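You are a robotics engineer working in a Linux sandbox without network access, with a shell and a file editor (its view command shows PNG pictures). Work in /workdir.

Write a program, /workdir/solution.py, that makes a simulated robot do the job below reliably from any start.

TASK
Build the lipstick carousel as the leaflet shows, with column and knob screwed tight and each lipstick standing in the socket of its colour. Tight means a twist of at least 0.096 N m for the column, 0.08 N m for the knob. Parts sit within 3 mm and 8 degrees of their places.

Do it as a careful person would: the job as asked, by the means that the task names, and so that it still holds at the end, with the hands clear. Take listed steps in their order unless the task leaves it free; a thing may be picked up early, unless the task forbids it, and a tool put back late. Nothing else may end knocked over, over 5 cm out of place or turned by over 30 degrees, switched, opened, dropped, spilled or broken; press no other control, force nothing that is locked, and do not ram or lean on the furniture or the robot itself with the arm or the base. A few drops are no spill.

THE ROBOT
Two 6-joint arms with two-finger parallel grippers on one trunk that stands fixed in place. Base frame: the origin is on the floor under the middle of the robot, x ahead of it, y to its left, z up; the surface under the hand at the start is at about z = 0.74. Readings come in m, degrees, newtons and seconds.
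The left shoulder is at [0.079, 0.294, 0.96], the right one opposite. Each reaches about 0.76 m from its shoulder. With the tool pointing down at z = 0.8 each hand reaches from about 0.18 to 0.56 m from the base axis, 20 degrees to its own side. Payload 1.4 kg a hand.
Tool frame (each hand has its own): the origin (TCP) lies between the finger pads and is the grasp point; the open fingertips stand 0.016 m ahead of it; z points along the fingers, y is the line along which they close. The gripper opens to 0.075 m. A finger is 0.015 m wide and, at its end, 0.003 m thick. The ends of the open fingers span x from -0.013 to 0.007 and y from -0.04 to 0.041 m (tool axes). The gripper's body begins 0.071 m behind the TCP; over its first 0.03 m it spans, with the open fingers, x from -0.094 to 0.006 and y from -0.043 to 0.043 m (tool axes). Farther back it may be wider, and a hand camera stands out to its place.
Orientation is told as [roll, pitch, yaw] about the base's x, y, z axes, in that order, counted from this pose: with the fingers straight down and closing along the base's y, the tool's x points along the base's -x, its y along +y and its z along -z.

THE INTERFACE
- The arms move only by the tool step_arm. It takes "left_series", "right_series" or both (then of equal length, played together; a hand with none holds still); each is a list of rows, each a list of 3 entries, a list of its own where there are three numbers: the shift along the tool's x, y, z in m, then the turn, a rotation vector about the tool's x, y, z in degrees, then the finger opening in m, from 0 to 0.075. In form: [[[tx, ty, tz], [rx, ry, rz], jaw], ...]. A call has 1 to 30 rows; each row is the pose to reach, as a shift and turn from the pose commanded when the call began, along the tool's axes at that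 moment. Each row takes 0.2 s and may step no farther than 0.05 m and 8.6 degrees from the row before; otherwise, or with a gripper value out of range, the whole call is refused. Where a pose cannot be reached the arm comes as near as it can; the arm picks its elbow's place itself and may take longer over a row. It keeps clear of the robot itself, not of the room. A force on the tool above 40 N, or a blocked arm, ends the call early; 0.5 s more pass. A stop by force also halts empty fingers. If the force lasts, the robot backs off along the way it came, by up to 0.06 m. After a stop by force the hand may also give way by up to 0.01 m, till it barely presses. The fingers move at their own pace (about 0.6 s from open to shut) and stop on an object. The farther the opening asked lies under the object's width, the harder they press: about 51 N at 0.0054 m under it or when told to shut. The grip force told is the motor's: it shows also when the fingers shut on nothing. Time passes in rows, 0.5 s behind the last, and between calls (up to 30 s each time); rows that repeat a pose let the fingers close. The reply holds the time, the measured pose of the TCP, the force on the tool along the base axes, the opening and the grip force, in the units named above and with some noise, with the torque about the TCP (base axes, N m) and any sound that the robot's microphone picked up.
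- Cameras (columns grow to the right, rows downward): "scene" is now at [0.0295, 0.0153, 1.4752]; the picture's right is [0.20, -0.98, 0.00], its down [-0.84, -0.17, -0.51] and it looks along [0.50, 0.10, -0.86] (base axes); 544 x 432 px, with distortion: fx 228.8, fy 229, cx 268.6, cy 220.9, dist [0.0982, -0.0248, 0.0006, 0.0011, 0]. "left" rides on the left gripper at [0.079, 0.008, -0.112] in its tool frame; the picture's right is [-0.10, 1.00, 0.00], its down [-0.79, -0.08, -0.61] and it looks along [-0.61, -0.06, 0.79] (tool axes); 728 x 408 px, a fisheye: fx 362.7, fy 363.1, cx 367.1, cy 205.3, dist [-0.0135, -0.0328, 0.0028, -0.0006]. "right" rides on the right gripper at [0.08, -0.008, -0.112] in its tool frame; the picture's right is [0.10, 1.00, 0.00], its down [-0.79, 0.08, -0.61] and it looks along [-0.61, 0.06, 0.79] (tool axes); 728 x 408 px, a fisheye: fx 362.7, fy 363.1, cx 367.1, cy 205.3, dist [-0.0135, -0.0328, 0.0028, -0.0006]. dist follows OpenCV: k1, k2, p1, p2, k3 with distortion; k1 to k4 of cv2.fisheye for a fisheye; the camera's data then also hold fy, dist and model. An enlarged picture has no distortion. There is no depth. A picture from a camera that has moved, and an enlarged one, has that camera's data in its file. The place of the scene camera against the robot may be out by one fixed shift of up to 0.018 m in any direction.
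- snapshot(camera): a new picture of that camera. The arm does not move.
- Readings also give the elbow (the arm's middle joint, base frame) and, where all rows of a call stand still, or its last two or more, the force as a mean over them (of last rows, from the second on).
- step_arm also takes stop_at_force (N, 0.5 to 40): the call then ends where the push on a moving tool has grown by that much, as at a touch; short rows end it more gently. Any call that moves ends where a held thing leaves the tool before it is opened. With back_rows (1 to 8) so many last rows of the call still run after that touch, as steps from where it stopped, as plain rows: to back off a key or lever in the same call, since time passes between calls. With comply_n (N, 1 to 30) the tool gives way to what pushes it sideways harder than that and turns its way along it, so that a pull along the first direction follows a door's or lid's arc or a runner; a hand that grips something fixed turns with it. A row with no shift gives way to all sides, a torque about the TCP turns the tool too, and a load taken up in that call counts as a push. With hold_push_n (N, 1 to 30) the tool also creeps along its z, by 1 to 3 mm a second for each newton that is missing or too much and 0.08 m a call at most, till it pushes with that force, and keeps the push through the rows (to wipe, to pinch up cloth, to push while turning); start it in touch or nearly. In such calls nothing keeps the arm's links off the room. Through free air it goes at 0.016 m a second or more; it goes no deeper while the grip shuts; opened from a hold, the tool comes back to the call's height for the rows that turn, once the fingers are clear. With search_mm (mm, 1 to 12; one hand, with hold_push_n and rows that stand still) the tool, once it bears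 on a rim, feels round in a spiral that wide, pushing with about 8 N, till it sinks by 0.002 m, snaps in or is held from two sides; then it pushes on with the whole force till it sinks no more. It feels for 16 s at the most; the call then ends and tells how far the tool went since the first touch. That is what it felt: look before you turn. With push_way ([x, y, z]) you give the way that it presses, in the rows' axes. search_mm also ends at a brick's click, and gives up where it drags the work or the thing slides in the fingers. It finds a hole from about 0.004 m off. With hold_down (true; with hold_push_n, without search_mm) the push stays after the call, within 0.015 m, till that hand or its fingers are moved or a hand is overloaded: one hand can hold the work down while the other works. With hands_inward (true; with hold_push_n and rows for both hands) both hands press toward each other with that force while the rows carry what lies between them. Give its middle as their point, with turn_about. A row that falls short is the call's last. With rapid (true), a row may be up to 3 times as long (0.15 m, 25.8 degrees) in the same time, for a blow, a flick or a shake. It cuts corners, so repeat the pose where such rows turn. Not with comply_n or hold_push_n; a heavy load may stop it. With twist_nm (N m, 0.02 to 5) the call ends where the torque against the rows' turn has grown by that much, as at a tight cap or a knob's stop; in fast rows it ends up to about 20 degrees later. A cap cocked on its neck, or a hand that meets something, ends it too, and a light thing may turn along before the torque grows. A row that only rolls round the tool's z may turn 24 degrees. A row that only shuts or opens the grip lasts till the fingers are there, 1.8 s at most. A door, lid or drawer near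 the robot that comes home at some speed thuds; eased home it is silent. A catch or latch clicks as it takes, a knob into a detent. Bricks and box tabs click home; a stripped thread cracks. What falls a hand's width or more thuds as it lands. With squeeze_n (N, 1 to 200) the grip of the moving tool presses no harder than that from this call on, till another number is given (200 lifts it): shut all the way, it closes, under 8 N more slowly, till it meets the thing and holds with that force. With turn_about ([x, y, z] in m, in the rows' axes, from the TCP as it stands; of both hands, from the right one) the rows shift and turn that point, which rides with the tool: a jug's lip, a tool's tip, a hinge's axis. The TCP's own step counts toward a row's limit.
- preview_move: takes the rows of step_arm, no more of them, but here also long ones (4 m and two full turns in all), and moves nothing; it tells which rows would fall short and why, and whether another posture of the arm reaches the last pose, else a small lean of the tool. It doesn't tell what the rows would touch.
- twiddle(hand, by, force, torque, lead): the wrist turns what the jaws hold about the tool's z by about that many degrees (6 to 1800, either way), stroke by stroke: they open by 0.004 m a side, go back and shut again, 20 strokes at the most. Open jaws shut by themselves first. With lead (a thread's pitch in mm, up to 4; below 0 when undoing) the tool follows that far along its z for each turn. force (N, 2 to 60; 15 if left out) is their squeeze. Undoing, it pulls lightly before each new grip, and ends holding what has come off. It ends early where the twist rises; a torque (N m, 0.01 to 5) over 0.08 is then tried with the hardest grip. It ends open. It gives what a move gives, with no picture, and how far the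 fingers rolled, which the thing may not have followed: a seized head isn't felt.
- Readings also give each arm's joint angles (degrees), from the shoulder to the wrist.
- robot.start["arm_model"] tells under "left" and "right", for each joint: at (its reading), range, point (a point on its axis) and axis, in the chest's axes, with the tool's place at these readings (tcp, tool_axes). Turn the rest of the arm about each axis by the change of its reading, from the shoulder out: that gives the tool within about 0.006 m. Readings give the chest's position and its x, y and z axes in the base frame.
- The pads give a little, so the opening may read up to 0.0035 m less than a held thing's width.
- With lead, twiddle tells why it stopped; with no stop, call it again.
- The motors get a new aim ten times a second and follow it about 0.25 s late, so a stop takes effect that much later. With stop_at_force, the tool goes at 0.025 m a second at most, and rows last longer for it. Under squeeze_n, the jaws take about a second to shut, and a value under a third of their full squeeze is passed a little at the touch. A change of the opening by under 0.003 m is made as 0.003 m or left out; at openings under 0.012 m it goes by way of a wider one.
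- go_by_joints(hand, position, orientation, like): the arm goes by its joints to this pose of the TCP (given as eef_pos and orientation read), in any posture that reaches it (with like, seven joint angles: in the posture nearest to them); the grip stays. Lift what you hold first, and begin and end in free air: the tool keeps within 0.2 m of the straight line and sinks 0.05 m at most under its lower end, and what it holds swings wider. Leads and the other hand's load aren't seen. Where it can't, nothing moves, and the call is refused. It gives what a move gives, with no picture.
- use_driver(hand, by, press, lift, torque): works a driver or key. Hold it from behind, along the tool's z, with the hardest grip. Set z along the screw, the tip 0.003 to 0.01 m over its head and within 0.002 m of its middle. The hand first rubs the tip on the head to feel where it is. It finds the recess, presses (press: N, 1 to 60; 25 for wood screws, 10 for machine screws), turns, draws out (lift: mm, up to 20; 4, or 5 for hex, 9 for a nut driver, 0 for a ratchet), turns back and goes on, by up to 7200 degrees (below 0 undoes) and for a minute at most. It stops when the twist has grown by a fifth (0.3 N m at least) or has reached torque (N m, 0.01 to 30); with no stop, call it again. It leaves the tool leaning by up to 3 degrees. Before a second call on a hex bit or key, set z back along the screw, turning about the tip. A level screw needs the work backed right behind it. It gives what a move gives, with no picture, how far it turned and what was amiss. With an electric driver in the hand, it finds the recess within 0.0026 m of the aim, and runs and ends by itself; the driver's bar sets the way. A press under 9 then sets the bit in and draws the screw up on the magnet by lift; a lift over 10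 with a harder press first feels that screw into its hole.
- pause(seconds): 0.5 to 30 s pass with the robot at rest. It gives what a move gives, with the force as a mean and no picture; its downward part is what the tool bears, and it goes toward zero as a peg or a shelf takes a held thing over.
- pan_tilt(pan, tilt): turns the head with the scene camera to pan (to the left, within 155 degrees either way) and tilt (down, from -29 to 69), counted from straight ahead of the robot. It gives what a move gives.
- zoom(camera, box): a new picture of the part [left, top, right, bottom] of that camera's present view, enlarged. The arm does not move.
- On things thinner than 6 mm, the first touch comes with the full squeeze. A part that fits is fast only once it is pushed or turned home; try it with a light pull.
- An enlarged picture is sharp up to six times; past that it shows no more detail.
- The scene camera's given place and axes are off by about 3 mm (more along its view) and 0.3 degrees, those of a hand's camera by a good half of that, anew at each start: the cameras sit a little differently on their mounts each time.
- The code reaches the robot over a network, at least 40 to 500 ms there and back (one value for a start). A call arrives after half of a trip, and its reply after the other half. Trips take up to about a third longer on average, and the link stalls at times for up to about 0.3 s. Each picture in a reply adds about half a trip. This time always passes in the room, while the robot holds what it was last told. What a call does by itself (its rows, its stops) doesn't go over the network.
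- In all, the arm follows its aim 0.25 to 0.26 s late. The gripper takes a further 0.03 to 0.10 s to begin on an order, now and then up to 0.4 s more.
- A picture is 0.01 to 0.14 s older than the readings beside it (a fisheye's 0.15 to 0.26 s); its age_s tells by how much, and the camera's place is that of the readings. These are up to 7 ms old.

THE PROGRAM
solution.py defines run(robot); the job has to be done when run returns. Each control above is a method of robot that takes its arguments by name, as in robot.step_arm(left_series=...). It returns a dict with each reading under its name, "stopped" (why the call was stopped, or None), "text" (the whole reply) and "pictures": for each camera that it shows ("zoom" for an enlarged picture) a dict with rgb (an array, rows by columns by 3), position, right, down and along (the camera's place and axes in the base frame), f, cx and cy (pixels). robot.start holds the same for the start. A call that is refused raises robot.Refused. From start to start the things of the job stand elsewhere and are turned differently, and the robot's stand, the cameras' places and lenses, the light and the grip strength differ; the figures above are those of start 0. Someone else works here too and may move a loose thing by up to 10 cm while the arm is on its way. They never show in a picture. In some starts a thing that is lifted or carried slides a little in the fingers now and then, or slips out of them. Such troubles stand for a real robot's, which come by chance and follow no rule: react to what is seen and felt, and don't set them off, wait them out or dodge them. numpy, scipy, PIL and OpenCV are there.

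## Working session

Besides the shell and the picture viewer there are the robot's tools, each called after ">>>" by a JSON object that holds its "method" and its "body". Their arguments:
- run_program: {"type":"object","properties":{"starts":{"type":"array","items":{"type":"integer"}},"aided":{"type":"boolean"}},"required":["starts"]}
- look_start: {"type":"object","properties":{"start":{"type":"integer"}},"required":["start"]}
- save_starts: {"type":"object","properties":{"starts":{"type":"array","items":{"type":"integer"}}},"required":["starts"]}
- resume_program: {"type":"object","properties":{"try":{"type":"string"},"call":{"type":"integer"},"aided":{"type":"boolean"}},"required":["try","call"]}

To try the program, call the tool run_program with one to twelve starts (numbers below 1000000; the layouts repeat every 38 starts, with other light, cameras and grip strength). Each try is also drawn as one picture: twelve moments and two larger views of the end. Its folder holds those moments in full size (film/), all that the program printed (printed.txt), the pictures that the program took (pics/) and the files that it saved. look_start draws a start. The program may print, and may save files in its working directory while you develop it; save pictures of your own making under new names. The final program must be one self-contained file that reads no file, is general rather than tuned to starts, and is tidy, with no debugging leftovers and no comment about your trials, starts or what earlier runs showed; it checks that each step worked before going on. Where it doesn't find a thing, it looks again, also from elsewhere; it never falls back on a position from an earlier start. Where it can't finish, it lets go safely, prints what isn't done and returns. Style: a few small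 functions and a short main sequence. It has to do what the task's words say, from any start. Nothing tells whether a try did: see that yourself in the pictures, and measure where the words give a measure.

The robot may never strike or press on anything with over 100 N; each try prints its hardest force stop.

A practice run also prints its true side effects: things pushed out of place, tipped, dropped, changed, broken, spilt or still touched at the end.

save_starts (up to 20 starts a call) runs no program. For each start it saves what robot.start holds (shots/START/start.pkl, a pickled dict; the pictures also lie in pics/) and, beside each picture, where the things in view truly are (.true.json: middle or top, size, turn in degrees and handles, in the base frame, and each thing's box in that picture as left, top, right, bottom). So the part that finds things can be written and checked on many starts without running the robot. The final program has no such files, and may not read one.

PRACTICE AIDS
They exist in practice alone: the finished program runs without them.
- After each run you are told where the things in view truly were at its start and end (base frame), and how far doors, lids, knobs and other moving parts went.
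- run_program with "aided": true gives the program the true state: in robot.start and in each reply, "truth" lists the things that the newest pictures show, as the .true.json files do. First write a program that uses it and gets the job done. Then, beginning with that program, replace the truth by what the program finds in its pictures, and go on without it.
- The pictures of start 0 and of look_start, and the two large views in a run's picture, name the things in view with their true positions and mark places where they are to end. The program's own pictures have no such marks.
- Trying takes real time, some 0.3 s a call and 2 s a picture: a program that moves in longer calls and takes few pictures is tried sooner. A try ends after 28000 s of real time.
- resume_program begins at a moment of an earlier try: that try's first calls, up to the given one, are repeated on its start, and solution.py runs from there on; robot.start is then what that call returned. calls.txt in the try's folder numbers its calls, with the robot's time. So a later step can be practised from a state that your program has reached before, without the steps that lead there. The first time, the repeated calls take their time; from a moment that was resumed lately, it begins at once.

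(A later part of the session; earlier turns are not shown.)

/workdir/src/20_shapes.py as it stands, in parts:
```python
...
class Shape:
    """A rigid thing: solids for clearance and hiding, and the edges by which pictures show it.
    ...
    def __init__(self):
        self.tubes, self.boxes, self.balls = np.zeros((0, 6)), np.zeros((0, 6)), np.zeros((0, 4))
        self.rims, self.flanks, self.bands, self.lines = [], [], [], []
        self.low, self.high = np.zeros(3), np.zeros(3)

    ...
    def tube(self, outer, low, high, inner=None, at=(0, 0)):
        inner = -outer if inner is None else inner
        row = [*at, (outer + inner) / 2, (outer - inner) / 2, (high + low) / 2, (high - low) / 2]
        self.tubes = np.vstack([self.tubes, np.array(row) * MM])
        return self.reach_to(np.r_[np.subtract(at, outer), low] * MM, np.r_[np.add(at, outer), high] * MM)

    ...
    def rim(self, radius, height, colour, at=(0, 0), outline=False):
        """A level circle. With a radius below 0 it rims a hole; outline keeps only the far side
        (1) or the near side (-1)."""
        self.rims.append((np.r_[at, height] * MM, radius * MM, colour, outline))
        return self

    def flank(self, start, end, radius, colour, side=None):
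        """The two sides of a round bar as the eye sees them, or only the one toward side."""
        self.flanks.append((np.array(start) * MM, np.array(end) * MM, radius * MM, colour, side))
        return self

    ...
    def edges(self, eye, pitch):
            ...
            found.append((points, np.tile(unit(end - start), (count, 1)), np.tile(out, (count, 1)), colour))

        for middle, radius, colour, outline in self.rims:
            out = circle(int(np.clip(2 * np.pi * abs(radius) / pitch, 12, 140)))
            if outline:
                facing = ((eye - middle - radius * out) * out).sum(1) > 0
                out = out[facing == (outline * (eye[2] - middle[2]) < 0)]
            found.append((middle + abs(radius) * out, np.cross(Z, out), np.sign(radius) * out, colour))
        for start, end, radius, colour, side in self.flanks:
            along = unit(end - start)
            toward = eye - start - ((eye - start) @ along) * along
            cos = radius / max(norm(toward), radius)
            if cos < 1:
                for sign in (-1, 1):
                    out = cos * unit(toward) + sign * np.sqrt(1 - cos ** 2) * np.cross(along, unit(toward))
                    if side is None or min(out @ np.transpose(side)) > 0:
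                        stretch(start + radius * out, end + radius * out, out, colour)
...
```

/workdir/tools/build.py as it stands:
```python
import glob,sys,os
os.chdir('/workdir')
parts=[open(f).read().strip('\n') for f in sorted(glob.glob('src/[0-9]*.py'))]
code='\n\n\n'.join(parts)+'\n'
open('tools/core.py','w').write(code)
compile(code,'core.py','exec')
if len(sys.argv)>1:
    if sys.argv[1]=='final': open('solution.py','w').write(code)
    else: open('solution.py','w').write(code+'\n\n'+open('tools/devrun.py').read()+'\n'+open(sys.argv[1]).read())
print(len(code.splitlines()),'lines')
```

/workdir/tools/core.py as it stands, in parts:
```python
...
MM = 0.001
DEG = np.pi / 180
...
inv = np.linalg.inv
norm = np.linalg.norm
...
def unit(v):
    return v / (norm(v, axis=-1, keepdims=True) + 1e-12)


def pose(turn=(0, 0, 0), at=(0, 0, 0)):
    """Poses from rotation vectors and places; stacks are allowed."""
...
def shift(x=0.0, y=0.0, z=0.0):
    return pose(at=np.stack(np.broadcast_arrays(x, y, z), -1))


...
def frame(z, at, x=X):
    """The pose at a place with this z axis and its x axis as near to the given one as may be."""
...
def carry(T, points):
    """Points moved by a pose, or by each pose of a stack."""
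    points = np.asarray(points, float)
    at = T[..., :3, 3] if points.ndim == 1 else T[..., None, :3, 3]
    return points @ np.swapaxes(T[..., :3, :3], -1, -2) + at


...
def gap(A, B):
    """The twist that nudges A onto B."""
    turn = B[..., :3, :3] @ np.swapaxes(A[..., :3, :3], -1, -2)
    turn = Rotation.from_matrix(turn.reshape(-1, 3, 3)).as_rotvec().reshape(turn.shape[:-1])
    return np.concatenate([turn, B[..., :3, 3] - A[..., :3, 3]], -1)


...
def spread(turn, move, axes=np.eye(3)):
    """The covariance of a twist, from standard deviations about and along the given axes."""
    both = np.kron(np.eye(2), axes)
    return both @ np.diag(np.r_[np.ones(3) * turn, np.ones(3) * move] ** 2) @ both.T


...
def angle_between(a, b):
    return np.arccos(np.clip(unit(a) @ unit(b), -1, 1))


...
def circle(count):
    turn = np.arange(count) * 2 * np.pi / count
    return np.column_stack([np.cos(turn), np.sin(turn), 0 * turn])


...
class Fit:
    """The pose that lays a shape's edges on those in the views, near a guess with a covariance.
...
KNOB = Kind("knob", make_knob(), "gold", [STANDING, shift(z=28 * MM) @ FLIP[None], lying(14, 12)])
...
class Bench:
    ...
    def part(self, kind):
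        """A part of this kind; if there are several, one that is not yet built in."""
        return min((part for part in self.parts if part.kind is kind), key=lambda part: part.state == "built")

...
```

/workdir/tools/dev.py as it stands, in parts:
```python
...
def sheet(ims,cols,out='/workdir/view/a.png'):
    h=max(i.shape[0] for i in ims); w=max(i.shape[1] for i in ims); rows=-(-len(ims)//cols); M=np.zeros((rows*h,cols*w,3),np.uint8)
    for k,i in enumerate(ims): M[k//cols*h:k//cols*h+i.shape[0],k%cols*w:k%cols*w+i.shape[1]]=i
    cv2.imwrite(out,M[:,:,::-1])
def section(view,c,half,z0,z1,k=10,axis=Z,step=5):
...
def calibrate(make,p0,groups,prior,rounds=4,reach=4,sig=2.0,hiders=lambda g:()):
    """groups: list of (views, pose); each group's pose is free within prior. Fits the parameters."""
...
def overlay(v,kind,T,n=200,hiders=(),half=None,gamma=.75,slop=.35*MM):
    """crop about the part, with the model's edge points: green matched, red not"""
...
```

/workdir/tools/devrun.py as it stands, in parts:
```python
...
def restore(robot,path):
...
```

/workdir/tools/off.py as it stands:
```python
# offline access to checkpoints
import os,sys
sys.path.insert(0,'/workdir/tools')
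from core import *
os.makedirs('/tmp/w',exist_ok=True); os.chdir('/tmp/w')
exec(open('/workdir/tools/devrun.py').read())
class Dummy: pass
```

```bash
cd /workdir && cut -c1-200 runs/023_start16/log.txt | head -130; ls runs/023_start16 | head -100 | tr '\n' ' '
```

```text
## 9 build_in lower tier call 124 t 0
## 10 build_in divider call 124 t 0
 take divider left call 124 merit -0.0 w 3 at [-16.0,0.0,53.0] tilts 5 5 from [48.0,88.0,0.0] to [-39.0,-22.0,29.0] 0
   part [0.0,-0.0,0.9,0.1,-0.0,-0.0] 0.78/74  ([-0.2, -0.1, 0.1], 0.0, 0)
   grip [0.7,-0.6,0.0,0.9,0.8,0.5] 0.82/38  ([0.0, 0.3, 0.6], 0.5, 1)
   enter True [-0.4,-0.8,-0.0,4.0,-2.3,9.0] [-0.6  0.  11.1]
   let go [-0.3,-0.4,0.1,1.9,-1.1,6.8] [ 3.4 -1.  13.9]
   carousel True [0.2,1.0,0.5] 0.81/389 [0.6,0.5] l foot[0.0,0.0,33.0]y-90t0
   part [-0.5,0.2,1.8,-0.1,0.3,0.0] 0.49/74  ([5.6, 0.5, -4.0], 0.6, 13)
## 11 build_in divider call 141 t 288
 take divider left call 141 merit -0.0 w 3 at [-16.0,0.0,53.0] tilts 5 5 from [48.0,118.0,0.0] to [-22.0,39.0,29.0] 0
   part [0.0,-0.0,-0.0,0.4,-0.3,-0.0] 0.81/75  ([0.3, -0.3, 0.1], 0.0, 0)
   grip [-0.1,-0.5,-0.2,1.6,-0.5,0.5] 0.84/38  ([0.3, -0.6, -0.4], 0.6, 0)
   enter True [-0.4,-0.5,-0.0,0.3,-0.3,6.0] [-2.6  0.5  0.6]
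   let go [-0.7,-0.1,-0.0,-0.1,-0.4,1.0] [-4.9  1.2 -0.8]
   part [0.8,0.4,0.6,-1.0,1.1,-1.1] 0.89/74  ([-0.5, 0.9, -1.1], 0.9, 0)
## 12 build_in divider call 158 t 325
 take divider left call 158 merit -0.0 w 3 at [-13.0,0.0,53.0] tilts 9 9 from [48.0,148.0,0.0] to [22.0,-38.0,29.0] 0
   part [0.0,-0.0,0.3,0.3,0.1,0.0] 0.87/76  ([0.0, 0.0, 0.1], 0.0, 0)
   grip [-0.4,-0.3,-0.2,1.3,-1.3,0.9] 0.87/38  ([0.3, -0.3, -0.3], 0.5, 1)
   enter False [0.3,-10.2,-0.1,4.0,0.3,13.1] [-2.   1.4  3. ]
   grip [0.8,0.6,0.0,-0.2,0.2,0.1] 0.89/38  ([-0.2, -0.6, -0.1], 0.7, 0)
   enter True [-0.3,-0.3,-0.5,1.2,0.1,6.0] [-3.   1.7  0.1]
   let go [-0.5,0.2,-0.5,-0.7,-1.1,0.2] [ 2.6 -0.9 -0.5]
   part [0.4,-0.6,0.3,0.6,0.2,-0.0] 0.54/70  ([-1.2, -0.4, -0.0], 0.7, 5)
## 13 build_in divider call 180 t 371
 take divider left call 180 merit -0.0 w 3 at [-2.0,0.0,31.0] tilts 7 7 from [48.0,178.0,0.0] to [39.0,23.0,29.0] 0
   part [0.0,-0.0,0.4,0.3,-0.2,-0.0] 0.88/82  ([-0.0, -0.3, 0.2], 0.0, 0)
   grip [0.5,-1.0,-0.2,0.7,0.9,0.1] 0.98/52  ([-0.1, 0.1, 0.3], 1.0, 0)
   enter False [-0.3,-10.0,-0.0,3.6,-0.8,13.0] [ 2.8 -2.1  7.2]
   carousel True [-5.1,0.5,-1.2] 0.80/291 [0.6,-0.5] l foot[0.0,0.0,33.0]y-90t0
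   grip [-0.1,0.1,0.1,0.0,0.0,-0.1] 0.94/52  ([0.0, -0.7, 0.5], 0.2, 1)
   enter True [-0.1,-0.5,-0.1,0.7,-0.3,6.4] [-4.4  1.5  0.3]
   let go [0.1,-0.5,-0.1,0.7,0.3,3.0] [-2.1  0.3  1.9]
   part [0.1,0.0,0.2,-0.1,0.4,0.0] 0.81/81  ([-0.3, 0.1, 0.0], 0.1, 0)
## 14 build_in column call 205 t 421
 take column left call 205 merit -0.0 w 25 at [-1.0,0.0,48.0] tilts 10 10 from [-62.0,-108.0,0.0] to [-0.0,-1.0,60.0] 0
   part [0.0,0.0,-0.0,-0.3,-0.1,0.0] 0.84/73  ([-0.2, -0.1, 0.0], 0.0, 0)
   grip [0.2,0.8,-0.0,-0.9,-0.5,-0.7] 0.67/64  ([-0.6, -0.1, 0.2], 0.8, 0)
   enter True [-0.2,-0.1,0.1,0.2,-0.4,0.3] [-2.6  1.3 -1.6]
   let go [-0.3,-0.1,0.1,0.2,-0.5,0.4] [-2.1  1.4 -2.1]
   part [0.0,0.2,0.0,-0.0,0.4,0.4] 0.83/71  ([-0.4, -0.2, 0.4], 0.2, 0)
## 15 screw column call 221 t 454
 stroke left 210.0 deg at [-1.0,0.0,50.0] tilt 7
   stopped 244 stopped in row 19 (left hand): the torque grew by the amount asked; the commanded pose is now the measured one
   stopped 260 stopped in row 24 (left hand): the torque grew by the amount asked; the commanded pose is now the measured one
   carousel True [-0.6,1.8,1.8] 0.49/244 [1.3,1.0] l foot[1.0,1.0,33.0]y-92t0
   screwed [1.3,1.0,55.4] 0.75/72 r tier[1.0,1.0,39.0]y-156t0 r tier[36.0,-278.0,12.0]y-94t0 column[1.0,1.0,99.0]y-137t0 knob[-143.0,-170.0,2.0]y-111t180 l foot[1.0,1.0,33.0]y-92t0
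## 16 build_in upper tier call 265 t 621
 take upper tier left call 265 merit -1.1 w 25 at [-2.0,-5.0,23.0] tilts 39 39 from [36.0,-278.0,0.0] to [1.0,1.0,106.0] 0
   part [0.1,-0.3,-0.3,0.4,-0.6,0.0] 0.65/351  ([0.4, -0.5, -0.2], 0.2, 0)
   carousel True [2.8,-0.3,-1.8] 0.78/82 [1.0,-0.9] l foot[1.0,1.0,33.0]y-92t0
   grip [0.2,-0.3,0.1,-0.5,-0.1,0.2] 0.36/364 UNLOCATED ([-0.5, 0.6, 0.9], 0.9, 1)
   enter True [-0.2,-0.3,0.1,-0.5,-1.0,30.3] [-1.4  0.4  0.5]
   let go [0.3,-0.1,-0.0,-0.3,1.0,0.1] [0.5 2.3 1.7]
   carousel True [-3.1,-0.3,1.3] 0.53/111 [0.8,0.4] l foot[1.0,1.0,33.0]y-92t0
   part [-0.0,0.1,0.3,-0.1,0.6,-0.2] 0.67/347 UNLOCATED ([-0.3, 1.0, -0.5], 0.1, 0)
## 17 build_in knob call 280 t 659
 take knob right call 280 merit -4.7 w 27 at [10.0,0.0,8.0] tilts 50 41 from [-143.0,-170.0,16.0] to [-147.0,-248.0,2.0] 90
   part [-0.0,-0.0,-0.0,-0.7,-0.3,-0.0] 0.73/74  ([-0.6, -0.0, 0.3], 180.0, 180)
   carousel False [-0.0,0.0,0.0] 0.00/0 [0.8,0.4] l foot[1.0,1.0,33.0]y-92t0
   grip [0.3,0.3,0.0,1.3,-0.5,0.2] 0.74/42  ([-0.3, 0.2, 0.1], 90.8, 91)
   let go [-0.1,-0.2,0.0,0.2,-0.8,-0.1] [ 0.6 -1.7  2.2]
   carousel False [-0.0,0.0,0.0] 0.00/0 [0.8,0.4] l foot[1.0,1.0,33.0]y-92t0
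   part [-0.0,-0.0,2.3,-0.1,-1.9,-0.0] 0.51/75  ([3.2, 5.6, -0.0], 90.0, 90)
 take knob right call 295 merit -0.7 w 27 at [-10.0,0.0,18.0] tilts 25 65 from [-147.0,-250.0,2.0] to [1.0,0.0,136.0] 0
 !! see_part call 298: the knob is not where it should be
 found call 335 [('knob', 'l', '[-138.0,-262.0,2.0]', 90, 1)]
 take knob right call 335 merit -0.8 w 27 at [-10.0,0.0,16.0] tilts 23 67 from [-150.0,-255.0,2.0] to [1.0,0.0,136.0] 0
   part [0.0,0.0,-1.0,0.1,0.3,-0.0] 0.82/50  ([-0.4, -0.4, 0.1], 89.9, 90)
   carousel True [-0.6,-7.4,0.4] 0.51/335 [-6.6,0.8] l foot[1.0,1.0,33.0]y-92t0
   grip [-0.2,-2.0,0.1,-0.1,0.4,1.2] 0.76/37 UNLOCATED ([0.2, 0.1, -1.1], 1.5, 2)
   enter False [0.8,-0.6,-0.3,1.6,1.5,4.6] [-2.2 -4.3  0.4]
   carousel True [0.6,2.4,-0.2] 0.53/317 [-4.2,0.6] l foot[1.0,1.0,33.0]y-92t0
   grip [-0.2,-1.1,0.0,-0.1,0.1,0.1] 0.84/37 UNLOCATED ([0.2, -0.5, -0.9], 1.3, 2)
   enter False [0.5,-0.8,-0.1,1.3,1.5,4.8] [-2.5 -4.8  0.8]
   grip [-0.2,-0.4,0.0,-0.1,-0.0,0.0] 0.89/36 UNLOCATED ([-0.5, 0.6, -0.2], 0.8, 3)
   enter False [0.6,-0.6,-0.2,1.9,0.5,5.0] [-2.2 -4.6 -0.2]
   carousel True [-0.6,0.3,-0.1] 0.54/325 [-4.2,0.6] l foot[1.0,1.0,33.0]y-92t0
   grip [-0.2,0.4,0.0,-0.3,-0.0,-0.1] 0.89/36 UNLOCATED ([-1.2, 0.5, 0.1], 0.0, 3)
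   enter False [0.8,-0.9,0.1,-0.0,3.5,4.4] [-2.1 -3.7  1.8]
   carousel True [0.6,-0.5,0.4] 0.54/328 [-4.7,1.0] l foot[1.0,1.0,33.0]y-92t0
   grip [-0.2,-1.2,-0.0,0.0,0.0,0.2] 0.89/36 UNLOCATED ([-1.4, 0.3, 0.1], 1.2, 3)
   enter False [0.2,-0.7,-0.3,1.1,1.2,5.0] [-2.  -3.5 -0.1]
 !! put call 376: the knob does not go in
   carousel False [-0.0,0.0,0.0] 0.00/0 [-4.7,1.0] l foot[1.0,1.0,33.0]y-92t0
   grip [-1.4,-0.8,0.3,0.3,-0.2,0.2] 0.89/37  ([0.4, -0.2, 1.4], 91.2, 93)
   let go [-0.1,0.1,0.2,0.1,-1.1,1.6] [-0.9 -0.8  0.6]
   carousel False [-0.0,0.0,0.0] 0.00/0 [-4.7,1.0] l foot[1.0,1.0,33.0]y-92t0
   part [-0.0,-0.0,1.7,1.6,-1.6,-0.0] 0.56/59  ([1.3, 0.2, -0.0], 90.0, 90)
 take knob left call 384 merit -0.6 w 27 at [6.0,0.0,26.0] tilts 45 45 from [-141.0,-254.0,2.0] to [-5.0,1.0,136.0] 0
   part [-0.0,-0.0,-0.3,0.3,0.5,0.0] 0.65/51  ([1.7, 0.7, -0.0], 90.0, 90)
   carousel True [0.9,5.7,0.7] 0.89/180 [1.1,1.7] l foot[1.0,1.0,33.0]y-92t0
   grip [-4.7,-0.2,0.2,1.0,-3.0,1.1] 0.78/37  ([0.1, 1.0, 0.5], 4.8, 1)
   enter False [-0.0,1.0,-0.2,-1.4,0.6,4.7] [-3.   1.8  3.1]
   grip [-2.1,0.0,0.1,0.1,-0.4,0.6] 0.84/37  ([0.1, 1.6, 2.5], 1.9, 0)
   enter False [-0.1,0.9,0.1,-1.6,1.0,5.3] [-2.4  1.7  2.6]
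   grip [-1.5,0.1,-0.2,-0.1,-0.5,0.3] 0.97/34  ([-0.5, 1.4, 2.8], 1.3, 0)
   enter False [-0.0,1.1,0.3,-2.3,1.0,7.0] [-3.5  5.2  5.6]
   grip [0.8,-0.0,0.0,0.0,0.0,-0.5] 0.92/24  ([-0.8, 1.8, 3.4], 1.5, 0)
   enter False [0.3,1.5,-0.1,-1.9,0.5,7.1] [-4.   1.5  3.7]
   carousel True [-0.5,-0.0,0.9] 0.88/219 [1.0,2.8] l foot[1.0,1.0,33.0]y-93t0
   grip [-1.0,-0.0,-0.1,0.0,-0.6,-0.8] 0.91/33  ([-0.4, 1.3, 3.6], 0.9, 0)
   enter False [0.2,1.6,-0.5,-2.7,0.9,6.3] [-4.   1.5  3.6]
 !! put call 421: the knob does not go in
   carousel False [0.0,0.0,0.0] 0.00/0 [1.0,2.8] l foot[1.0,1.0,33.0]y-93t0
   grip [0.4,0.2,-0.0,-0.0,0.1,-0.3] 0.79/24  ([-0.5, -0.2, 4.0], 0.2, 0)
   let go [-0.7,-0.2,0.4,1.1,0.2,4.0] [-0.4 -1.9  3.5]
   carousel False [0.0,0.0,0.0] 0.00/0 [1.0,2.8] l foot[1.0,1.0,33.0]y-93t0
   part [0.0,0.0,0.0,1.5,-0.5,0.0] 0.76/45  ([-0.5, -0.5, 0.0], 0.0, 0)
 take knob left call 428 merit -0.1 w 27 at [-2.0,0.0,24.0] tilts 14 14 from [-164.0,375.0,-12.0] to [1.0,3.0,136.0] 0
   part [-0.0,-0.0,-0.0,1.0,1.3,-0.0] 0.71/59  ([0.5, 0.8, 0.0], 0.0, 0)
   carousel True [-0.1,-0.9,-1.5] 0.87/321 [0.1,1.3] l foot[1.0,1.0,33.0]y-93t0
   grip [1.4,2.0,0.1,-0.0,1.2,0.1] 0.69/55  ([-1.4, 0.9, 0.6], 2.4, 0)
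   enter False [0.2,-0.5,-0.3,0.5,0.3,4.0] [-3.3  1.5  3.2]
   carousel True [0.2,-4.4,2.0] 0.88/316 [-4.3,3.3] l foot[-4.0,3.0,33.0]y-93t0
   grip [1.0,2.5,-0.0,-0.7,0.4,-0.3] 0.74/54  ([-1.0, 0.5, 0.9], 2.5, 0)
   enter False [0.2,-0.6,0.1,0.6,0.8,4.1] [ 2.6 -1.7  6.4]
   carousel True [0.2,-8.2,2.5] 0.86/323 [-12.5,5.8] l foot[-11.0,5.0,33.0]y-93t0
   grip [0.8,1.6,-0.0,-1.3,0.5,0.2] 0.83/54  ([-1.6, 1.3, 1.1], 1.5, 1)
   enter False [0.2,-0.3,-0.1,-0.2,-0.5,4.8] [-3.5  1.2  6. ]
   carousel False [-0.0,0.0,0.0] 0.25/326 [-12.5,5.8] l foot[-20.0,8.0,33.0]y-93t0
   grip [0.7,1.4,-0.0,-1.2,0.4,-0.2] 0.82/56  ([-2.7, 1.5, 2.3], 1.4, 0)
   enter False [0.0,-0.7,0.1,2.0,0.0,5.4] [-3.4  0.7  6.7]
   carousel False [-0.0,0.0,0.0] 0.23/312 [-12.5,5.8] l foot[-20.0,8.0,33.0]y-93t0
   grip [1.3,3.6,-0.1,-0.8,0.3,-0.3] 0.79/53  ([-1.5, 1.2, 1.2], 3.6, 2)
   enter False [0.2,-1.2,-0.1,1.9,-0.6,5.8] [-4.3  0.9  7.4]
 !! put call 460: the knob does not go in
   carousel False [-0.0,0.0,0.0] 0.00/0 [-12.5,5.8] l foot[-20.0,8.0,33.0]y-93t0
   grip [1.0,-0.0,0.0,0.0,-0.1,-0.2] 0.89/53  ([0.8, 0.8, 0.0], 1.0, 0)
calls.txt cp_124.pkl cp_141.pkl cp_158.pkl cp_180.pkl cp_205.pkl cp_221.pkl cp_265.pkl cp_280.pkl cp_end.pkl cp_s304.pkl cp_s333.pkl cp_s577.pkl cp_s599.pkl cp_s627.pkl cp_s638.pkl cp_s660.pkl cp_s684.pkl cp_s698.pkl cp_s720.pkl cp_s746.pkl cp_v126.pkl cp_v132.pkl cp_v141.pkl cp_v143.pkl cp_v150.pkl cp_v158.pkl cp_v160.pkl cp_v167.pkl cp_v172.pkl cp_v180.pkl cp_v182.pkl cp_v189.pkl cp_v196.pkl cp_v205.pkl cp_v207.pkl cp_v213.pkl cp_v221.pkl cp_v267.pkl cp_v274.pkl cp_v280.pkl cp_v283.pkl cp_v291.pkl cp_v295.pkl cp_v298.pkl cp_v338.pkl cp_v345.pkl cp_v351.pkl cp_v358.pkl cp_v364.pkl cp_v369.pkl cp_v380.pkl cp_v384.pkl cp_v387.pkl cp_v394.pkl cp_v399.pkl cp_v405.pkl cp_v410.pkl cp_v416.pkl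 cp_v424.pkl cp_v428.pkl cp_v430.pkl cp_v436.pkl cp_v441.pkl cp_v445.pkl cp_v450.pkl cp_v455.pkl cp_v463.pkl cp_v467.pkl cp_v469.pkl cp_v475.pkl cp_v482.pkl cp_v484.pkl cp_v490.pkl cp_v498.pkl cp_v500.pkl cp_v506.pkl cp_v512.pkl cp_v517.pkl cp_v521.pkl cp_v525.pkl cp_v533.pkl cp_v535.pkl cp_v542.pkl cp_v547.pkl cp_v551.pkl cp_v555.pkl cp_v562.pkl cp_v570.pkl film film.png log.txt pics printed.txt solution.py 
```

View /workdir/start0/pics/000_scene.png

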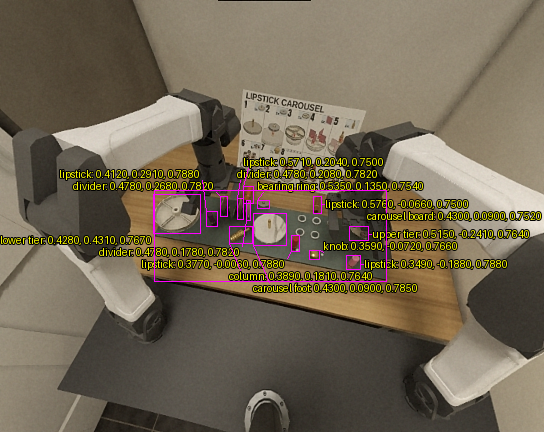

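```bash
cd /workdir && cat tools/dev.py | head -90; python tools/build.py
```

```text
import sys; sys.path.insert(0,'/workdir/tools')
import pickle, json, time, glob
from core import *
import core
import cam
np.set_printoptions(linewidth=200,suppress=True,precision=2)
R0=np.diag([-1.,1,-1])
def readpose(r,h):
    T=pose(at=r[h+'_eef_pos']); T[:3,:3]=Rotation.from_euler('xyz',r[h+'_orientation'],degrees=True).as_matrix()@R0; return T
def draw(view,things,sc=1,im=None,hiders=(),col=(0,255,0),gamma=0.7):
    if im is None:
        im=cv2.resize((255*(view.rgb/255.)**gamma).astype(np.uint8),None,fx=sc,fy=sc,interpolation=cv2.INTER_CUBIC)
    for shape,T in things:
        f=Fit.__new__(Fit); f.shape=shape; f.pose=T
        P=f.edges_in(view,hiders)[0]
        for u in view.project(carry(T,P)): cv2.circle(im,tuple(np.round(((u+0.5)*sc-0.5)*16).astype(int).tolist()),12,col,-1,cv2.LINE_AA,4)
    return im
def sheet(ims,cols,out='/workdir/view/a.png'):
    h=max(i.shape[0] for i in ims); w=max(i.shape[1] for i in ims); rows=-(-len(ims)//cols); M=np.zeros((rows*h,cols*w,3),np.uint8)
    for k,i in enumerate(ims): M[k//cols*h:k//cols*h+i.shape[0],k%cols*w:k%cols*w+i.shape[1]]=i
    cv2.imwrite(out,M[:,:,::-1])
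def section(view,c,half,z0,z1,k=10,axis=Z,step=5):
    c=np.array(c,float)*MM; u=unit(np.cross(axis,view.place[:3,3]-c))
    zs=np.arange(z1,z0,-1/k); rs=np.arange(-half,half,1/k)
    P=c+rs[None,:,None]*MM*u+zs[:,None,None]*MM*axis
    im=view.pick(view.rgb,view.project(P),how=cv2.INTER_CUBIC).astype(np.float32); im=(255*np.clip(im/np.percentile(im,99.5),0,1)**0.8).astype(np.uint8)
    for z in range(int(np.ceil(z0/step)*step),int(z1),step):
        r=min(int(round((z1-z)*k)),len(zs)-1); im[r,::5]=(0,255,255); cv2.putText(im,str(z),(0,r),0,0.4,(0,255,255))
    for x in range(int(np.ceil(-half/step)*step),int(half),step):
        q=int(round((x+half)*k)); im[::5,q]=(0,255,255); cv2.putText(im,str(x),(q,10),0,0.35,(0,255,255))
    return im
def calibrate(make,p0,groups,prior,rounds=4,reach=4,sig=2.0,hiders=lambda g:()):
    """groups: list of (views, pose); each group's pose is free within prior. Fits the parameters."""
    from scipy.optimize import least_squares
    names=list(p0); p=np.array([p0[k] for k in names],float); start=p.copy(); mk=lambda p: make(**dict(zip(names,p)))
    poses=[g[1] for g in groups]
    for it in range(rounds):
        H=np.eye(len(p))/sig**2; b=(start-p)/sig**2; sh=mk(p); alts=[mk(p+1e-3*e) for e in np.eye(len(p))]; res=[]; shares=[]
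        for gi,g in enumerate(groups):
            f=Fit(sh,g[1],prior,g[0],hiders(g),(2 if it else 4)*MM,poses[gi]); poses[gi]=T=f.pose; shares.append(f.share)
            if f.share<0.25: continue
            A=[];B=[];m=[]
            for v in g[0]:
                eye=carry(inv(T),v.place[:3,3]); size=v.pixel_size(T[:3,3]); pitch=np.clip(5*size,1.2*MM,4*MM)
                P,al,out,col=sh.edges(eye,pitch); keep=v.shows(carry(T,P))
                keep[keep]=in_sight(v.place[:3,3],carry(T,(P+0.5*MM*out)[keep]),[(sh,T),*hiders(g)])
                if keep.sum()<3: continue
                noise=np.hypot(0.3,0.12*MM/size); R=T[:3,:3].T; W=carry(T,P[keep])
                n,found,ok=find_edges(v,W,al[keep]@R,out[keep]@R,col[keep],max(reach*(1.5 if it==0 else 1),1.2*MM/size)); u=v.project(W); ms=((found-u)*n).sum(1)
                Jp=[]
                for a in alts:
                    P2=a.edges(eye,pitch)[0]
                    Jp.append(((v.project(carry(T,P2[keep]))-u)*n).sum(1)/1e-3 if len(P2)==len(P) else 0*ms)
                sl=np.stack([((v.project(W+1e-5*e)-u)*n).sum(1)/1e-5 for e in (X,Y,Z)],1); Jt=np.hstack([np.cross(W-T[:3,3],sl),sl])
                sk=noise*(4 if it<rounds/2 else 1.5); w=ok/np.sqrt(1+(ms/sk)**2)/sk/2
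                A.append(np.array(Jp).T*w[:,None]); B.append(Jt*w[:,None]); m.append(ms*w); res+=list(np.abs(ms[ok])*size/MM)
            if not A: continue
            A=np.vstack(A);B=np.vstack(B);m=np.concatenate(m); C=inv(B.T@B+inv(prior)); bt=B.T@m-inv(prior)@gap(g[1],T)
            H+=A.T@A-A.T@B@C@B.T@A; b+=A.T@m-A.T@B@C@bt
        p=p+np.linalg.solve(H,b)
    print('median miss mm',np.median(res).round(3),'share',np.percentile(shares,[10,50,90]),{k:(round(float(v),2),round(float(s),2)) for k,v,s in zip(names,p,np.sqrt(np.diag(inv(H))))})
    return mk(p),poses
def asview(d):
    v=View.__new__(View); v.__dict__.update(d)
    if v.lens.get('model')=='fisheye': cv2.circle(v.masked,(int(v.lens['cx']),int(v.lens['cy'])),int(v.lens['f']*1.48),2,int(v.lens['f']))
    return v
def survey(st):
    L=pickle.load(open(sorted(glob.glob(f'/workdir/runs/*_start{st}/survey.pkl'))[-1],'rb'))
    L['views']=[asview(d) for d in L['views']]; L['scenes']=[asview(d) for d in L['scenes']]
    return L
SURVEYED=[0,2,3,4,5,7,8,9,10,11,12,13,16]
def true_parts(st):
    Bi=inv(cam.board(st)); out=[]
    for o in cam.truth(st):
        if o['name'] in('bearing ring','lower tier','divider','upper tier','lipstick','column','knob'):
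            out.append((o['name'],carry(Bi,o['centre']),o['tilt'],o['yaw']+np.degrees(np.arctan2(Bi[1,0],Bi[0,0]))))
    return out
def crop(v,c,half=0.045,n=120):
    e=v.place[:3,3]; F=frame(c-e,c,v.place[:3,0]); g=np.linspace(-half,half,n)
    P=carry(F,np.stack([*np.meshgrid(g,g),np.zeros((n,n))],-1).reshape(-1,3)).reshape(n,n,3)
    return v.pick(v.rgb,v.project(P),how=cv2.INTER_CUBIC)
KINDS={k.name:k for k in [RING,LOWER_TIER,UPPER_TIER,DIVIDER,COLUMN,KNOB]+LIPSTICKS}
def overlay(v,kind,T,n=200,hiders=(),half=None,gamma=.75,slop=.35*MM):
    """crop about the part, with the model's edge points: green matched, red not"""
    c=(T@kind.middle)[:3,3]; half=half or 0.6*norm(kind.shape.high-kind.shape.low)*(.8 if 'tier' in kind.name else 1)
    u=v.project(c[None])[0]; r=half/v.pixel_size(c); k=n/(2*r)
    M=np.array([[k,0,n/2-k*u[0]],[0,k,n/2-k*u[1]]]); im=cv2.warpAffine(v.rgb,M,(n,n),flags=cv2.INTER_CUBIC); im=(255*np.clip(im/max(np.percentile(im,99.5),1),0,1)**gamma).astype(np.uint8)
    f=Fit.__new__(Fit); f.shape=kind.shape; f.pose=T; f.slop=slop; E=f.edges_in(v,hiders)
    if len(E[0]):
        _,P,nrm,found,noise,_=f.match(v,*E,0); good=P[np.abs(((found-v.project(carry(T,P)))*nrm).sum(1))<2.2*noise]
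1961 lines
```

```bash
cd /workdir && export PYTHONPATH=$PYTHONPATH:/workdir/tools OMP_NUM_THREADS=1 && cat > /tmp/a.py <<'E'
from off import *
import dev
ims=[]
for n in (345,394,410,436,450,291):
    b=restore(Dummy(),f'/workdir/runs/023_start16/cp_v{n}.pkl'); v=b.views[-1]; a=v.arm
    f=Fit(KNOB.shape,a.held,spread(2*DEG,1*MM),[v],(),4*MM)
    ims.append(dev.overlay(v,KNOB,f.pose,300,half=0.028,slop=.12*MM))
dev.sheet(ims,3)
E
python /tmp/a.py
```

```text
(no output)
```

View /workdir/view/a.png

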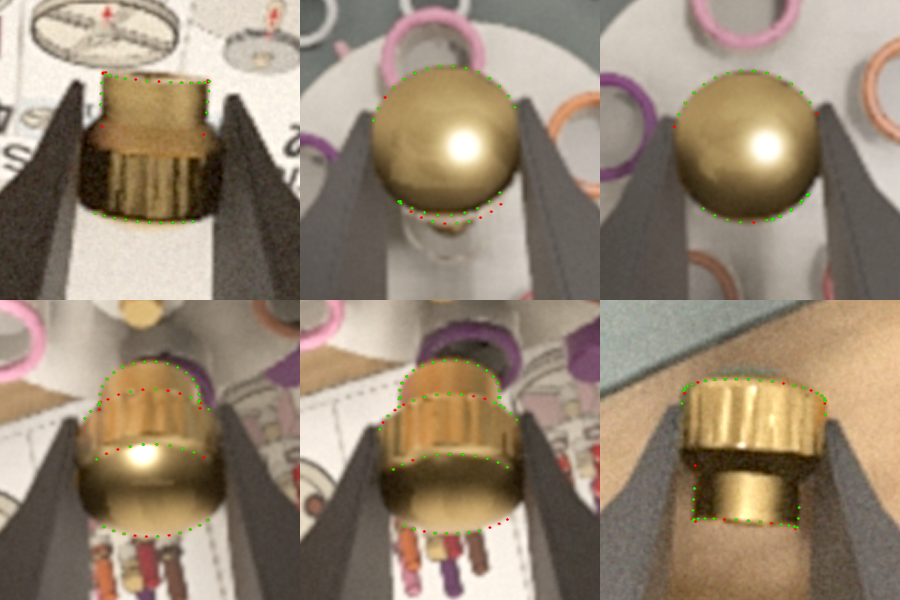

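```bash
cd /workdir && export PYTHONPATH=$PYTHONPATH:/workdir/tools OMP_NUM_THREADS=1 && cat > /tmp/a.py <<'E'
from off import *
import dev,glob
ims=[]
for f in sorted(glob.glob('/workdir/runs/023_start16/cp_v*.pkl')):
    n=int(f.split('_v')[1][:-4])
    if n<283: continue
    b=restore(Dummy(),f); v=b.views[-1]; a=v.arm; k=b.part(KNOB)
    T=a.held if a.part else k.pose
    e=carry(inv(T),v.place[:3,3])-14*MM*Z
    ang=np.degrees(np.arccos(e[2]/norm(e)))
    print(n,bool(a.part),round(ang),round(norm(e)/MM),end=' | ')
    if 65<ang<115 and len(ims)<4:
        T=Fit(KNOB.shape,T,spread(2*DEG,2*MM),[v],(),4*MM).pose
        ims.append(dev.section(v,T[:3,3]/MM,17,-3,32,8,T[:3,2]))
dev.sheet(ims,4)
E
python /tmp/a.py
```

```text
283 False 106 195 | 291 True 98 151 | 295 False 106 192 | 298 False 90 197 | 338 False 92 196 | 345 True 100 150 | 351 True 98 150 | 358 True 97 149 | 364 True 97 149 | 369 True 97 149 | 380 True 96 149 | 384 False 90 194 | 387 False 20 198 | 394 True 12 152 | 399 True 8 152 | 405 True 6 151 | 410 True 5 151 | 416 True 6 152 | 424 True 5 152 | 428 False 13 199 | 430 False 39 194 | 436 True 47 148 | 441 True 49 148 | 445 True 52 148 | 450 True 53 147 | 455 True 55 147 | 463 True 58 147 | 467 False 52 189 | 469 False 36 194 | 475 True 46 149 | 482 False 40 192 | 484 False 38 189 | 490 True 47 143 | 498 False 41 187 | 500 False 38 188 | 506 True 47 143 | 512 True 51 143 | 517 True 54 143 | 521 True 57 143 | 525 True 59 142 | 533 False 55 182 | 535 False 38 187 | 542 True 47 143 | 547 True 48 143 | 551 True 52 143 | 555 True 54 143 | 562 True 56 143 | 570 False 48 183 | 
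```

View /workdir/view/a.png

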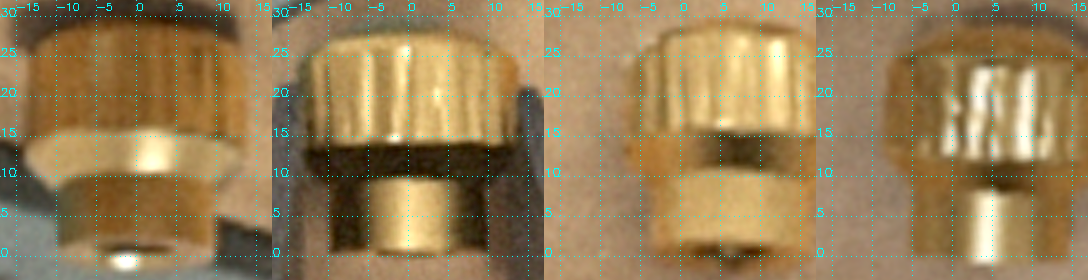

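```bash
cd /workdir && export PYTHONPATH=$PYTHONPATH:/workdir/tools OMP_NUM_THREADS=1 && python - <<'E'
import re
p='src/20_shapes.py'; s=open(p).read()
s=s.replace("self.rims, self.flanks, self.bands, self.lines = [], [], [], []","self.rims, self.domes, self.flanks, self.bands, self.lines = [], [], [], [], []")
s=s.replace('''    def flank(self, start''','''    def dome(self, radius, low, high, colour):
        """The outline of the upper half of an ellipsoid."""
        self.domes.append((low * MM * Z, np.array([radius, radius, high - low]) * MM, colour))
        return self

    def flank(self, start''')
s=s.replace('''        for start, end, radius, colour, side in self.flanks:''','''        for middle, scale, colour in self.domes:
            toward = (eye - middle) / scale
            cos = 1 / max(norm(toward), 1)
            ball = carry(frame(toward, cos * unit(toward)), np.sqrt(1 - cos ** 2) * circle(int(7 * scale[0] / pitch) + 9))
            ball = ball[ball[:, 2] > 0]
            out = unit(ball / scale)
            found.append((middle + scale * ball, unit(np.cross(out, eye - middle - scale * ball)), out, colour))
        for start, end, radius, colour, side in self.flanks:''')
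open(p,'w').write(s)
E
python tools/build.py; cat > /tmp/a.py <<'E'
from off import *
import dev,glob
def mk(rn=9.8,rh=13.5,zl=11.5,rl=13.5,rd=13.3,z0=24,z1=28,zr=24.3,rr=13.4,zb=.2,rb=9.8):
    s = Shape().tube(13, 12, 24).tube(6, 0, 27).tube(9.5, 0.3, 16)
    s.flank((0, 0, 13), (0, 0, 23), rh, "gold").flank((0, 0, 1), (0, 0, 7), rn, "gold")
    s.rim(rl, zl, "gold", outline=-1).dome(rd,z0,z1,"gold").rim(rr, zr, "any", outline=-1)
    return s.rim(rb, zb, "any").rim(-5.45, zb, "any")
G=[]
for f in sorted(glob.glob('/workdir/runs/023_start16/cp_v*.pkl')):
    n=int(f.split('_v')[1][:-4])
    if n<283 or n in (298,295): continue
    b=restore(Dummy(),f); v=b.views[-1]; a=v.arm; k=b.part(KNOB)
    T=a.held if a.part else k.pose
    o=[o for o in b.robot.seen if o['name']=='knob']
    if not o: continue
    o=o[0]; c=carry(inv(b.TB),o['centre'])
    if o['tilt'] in(0,180): T=frame(Z*np.sign(T[2,2]),c)@shift(z=-14*MM)
    elif abs(o['tilt']-90)<1: T=frame(T[:3,2]*[1,1,0],c)@shift(z=-14*MM)
    else: continue
    G.append(([v],T,n))
import inspect
p0={k:v.default for k,v in inspect.signature(mk).parameters.items()}
sh,poses=dev.calibrate(mk,p0,G,spread(.5*DEG,.8*MM),5,sig=1.0)
for name,s in(('old',KNOB.shape),('new',sh)):
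    R=[]
    for g in G:
        f=Fit(s,g[1],spread(3*DEG,1.5*MM),g[0],(),4*MM); R.append([np.degrees(angle_between(f.pose[:3,2],g[1][:3,2])),norm(gap(f.pose,g[1])[3:])/MM,f.share])
    print(name,len(R),np.mean(R,0),np.max(R,0))
E
python /tmp/a.py
```

```text
1973 lines
median miss mm 0.226 share [0.63 0.75 0.92] {'rn': (9.74, 0.1), 'rh': (13.6, 0.08), 'zl': (11.73, 0.24), 'rl': (13.74, 0.1), 'rd': (13.73, 0.07), 'z0': (22.97, 0.29), 'z1': (26.95, 0.34), 'zr': (25.16, 0.22), 'rr': (13.98, 0.1), 'zb': (-0.23, 0.22), 'rb': (10.09, 0.06)}
old 28 [1.7  1.37 0.76] [3.56 2.53 0.96]
new 28 [1.2  0.97 0.75] [2.55 1.99 0.95]
```

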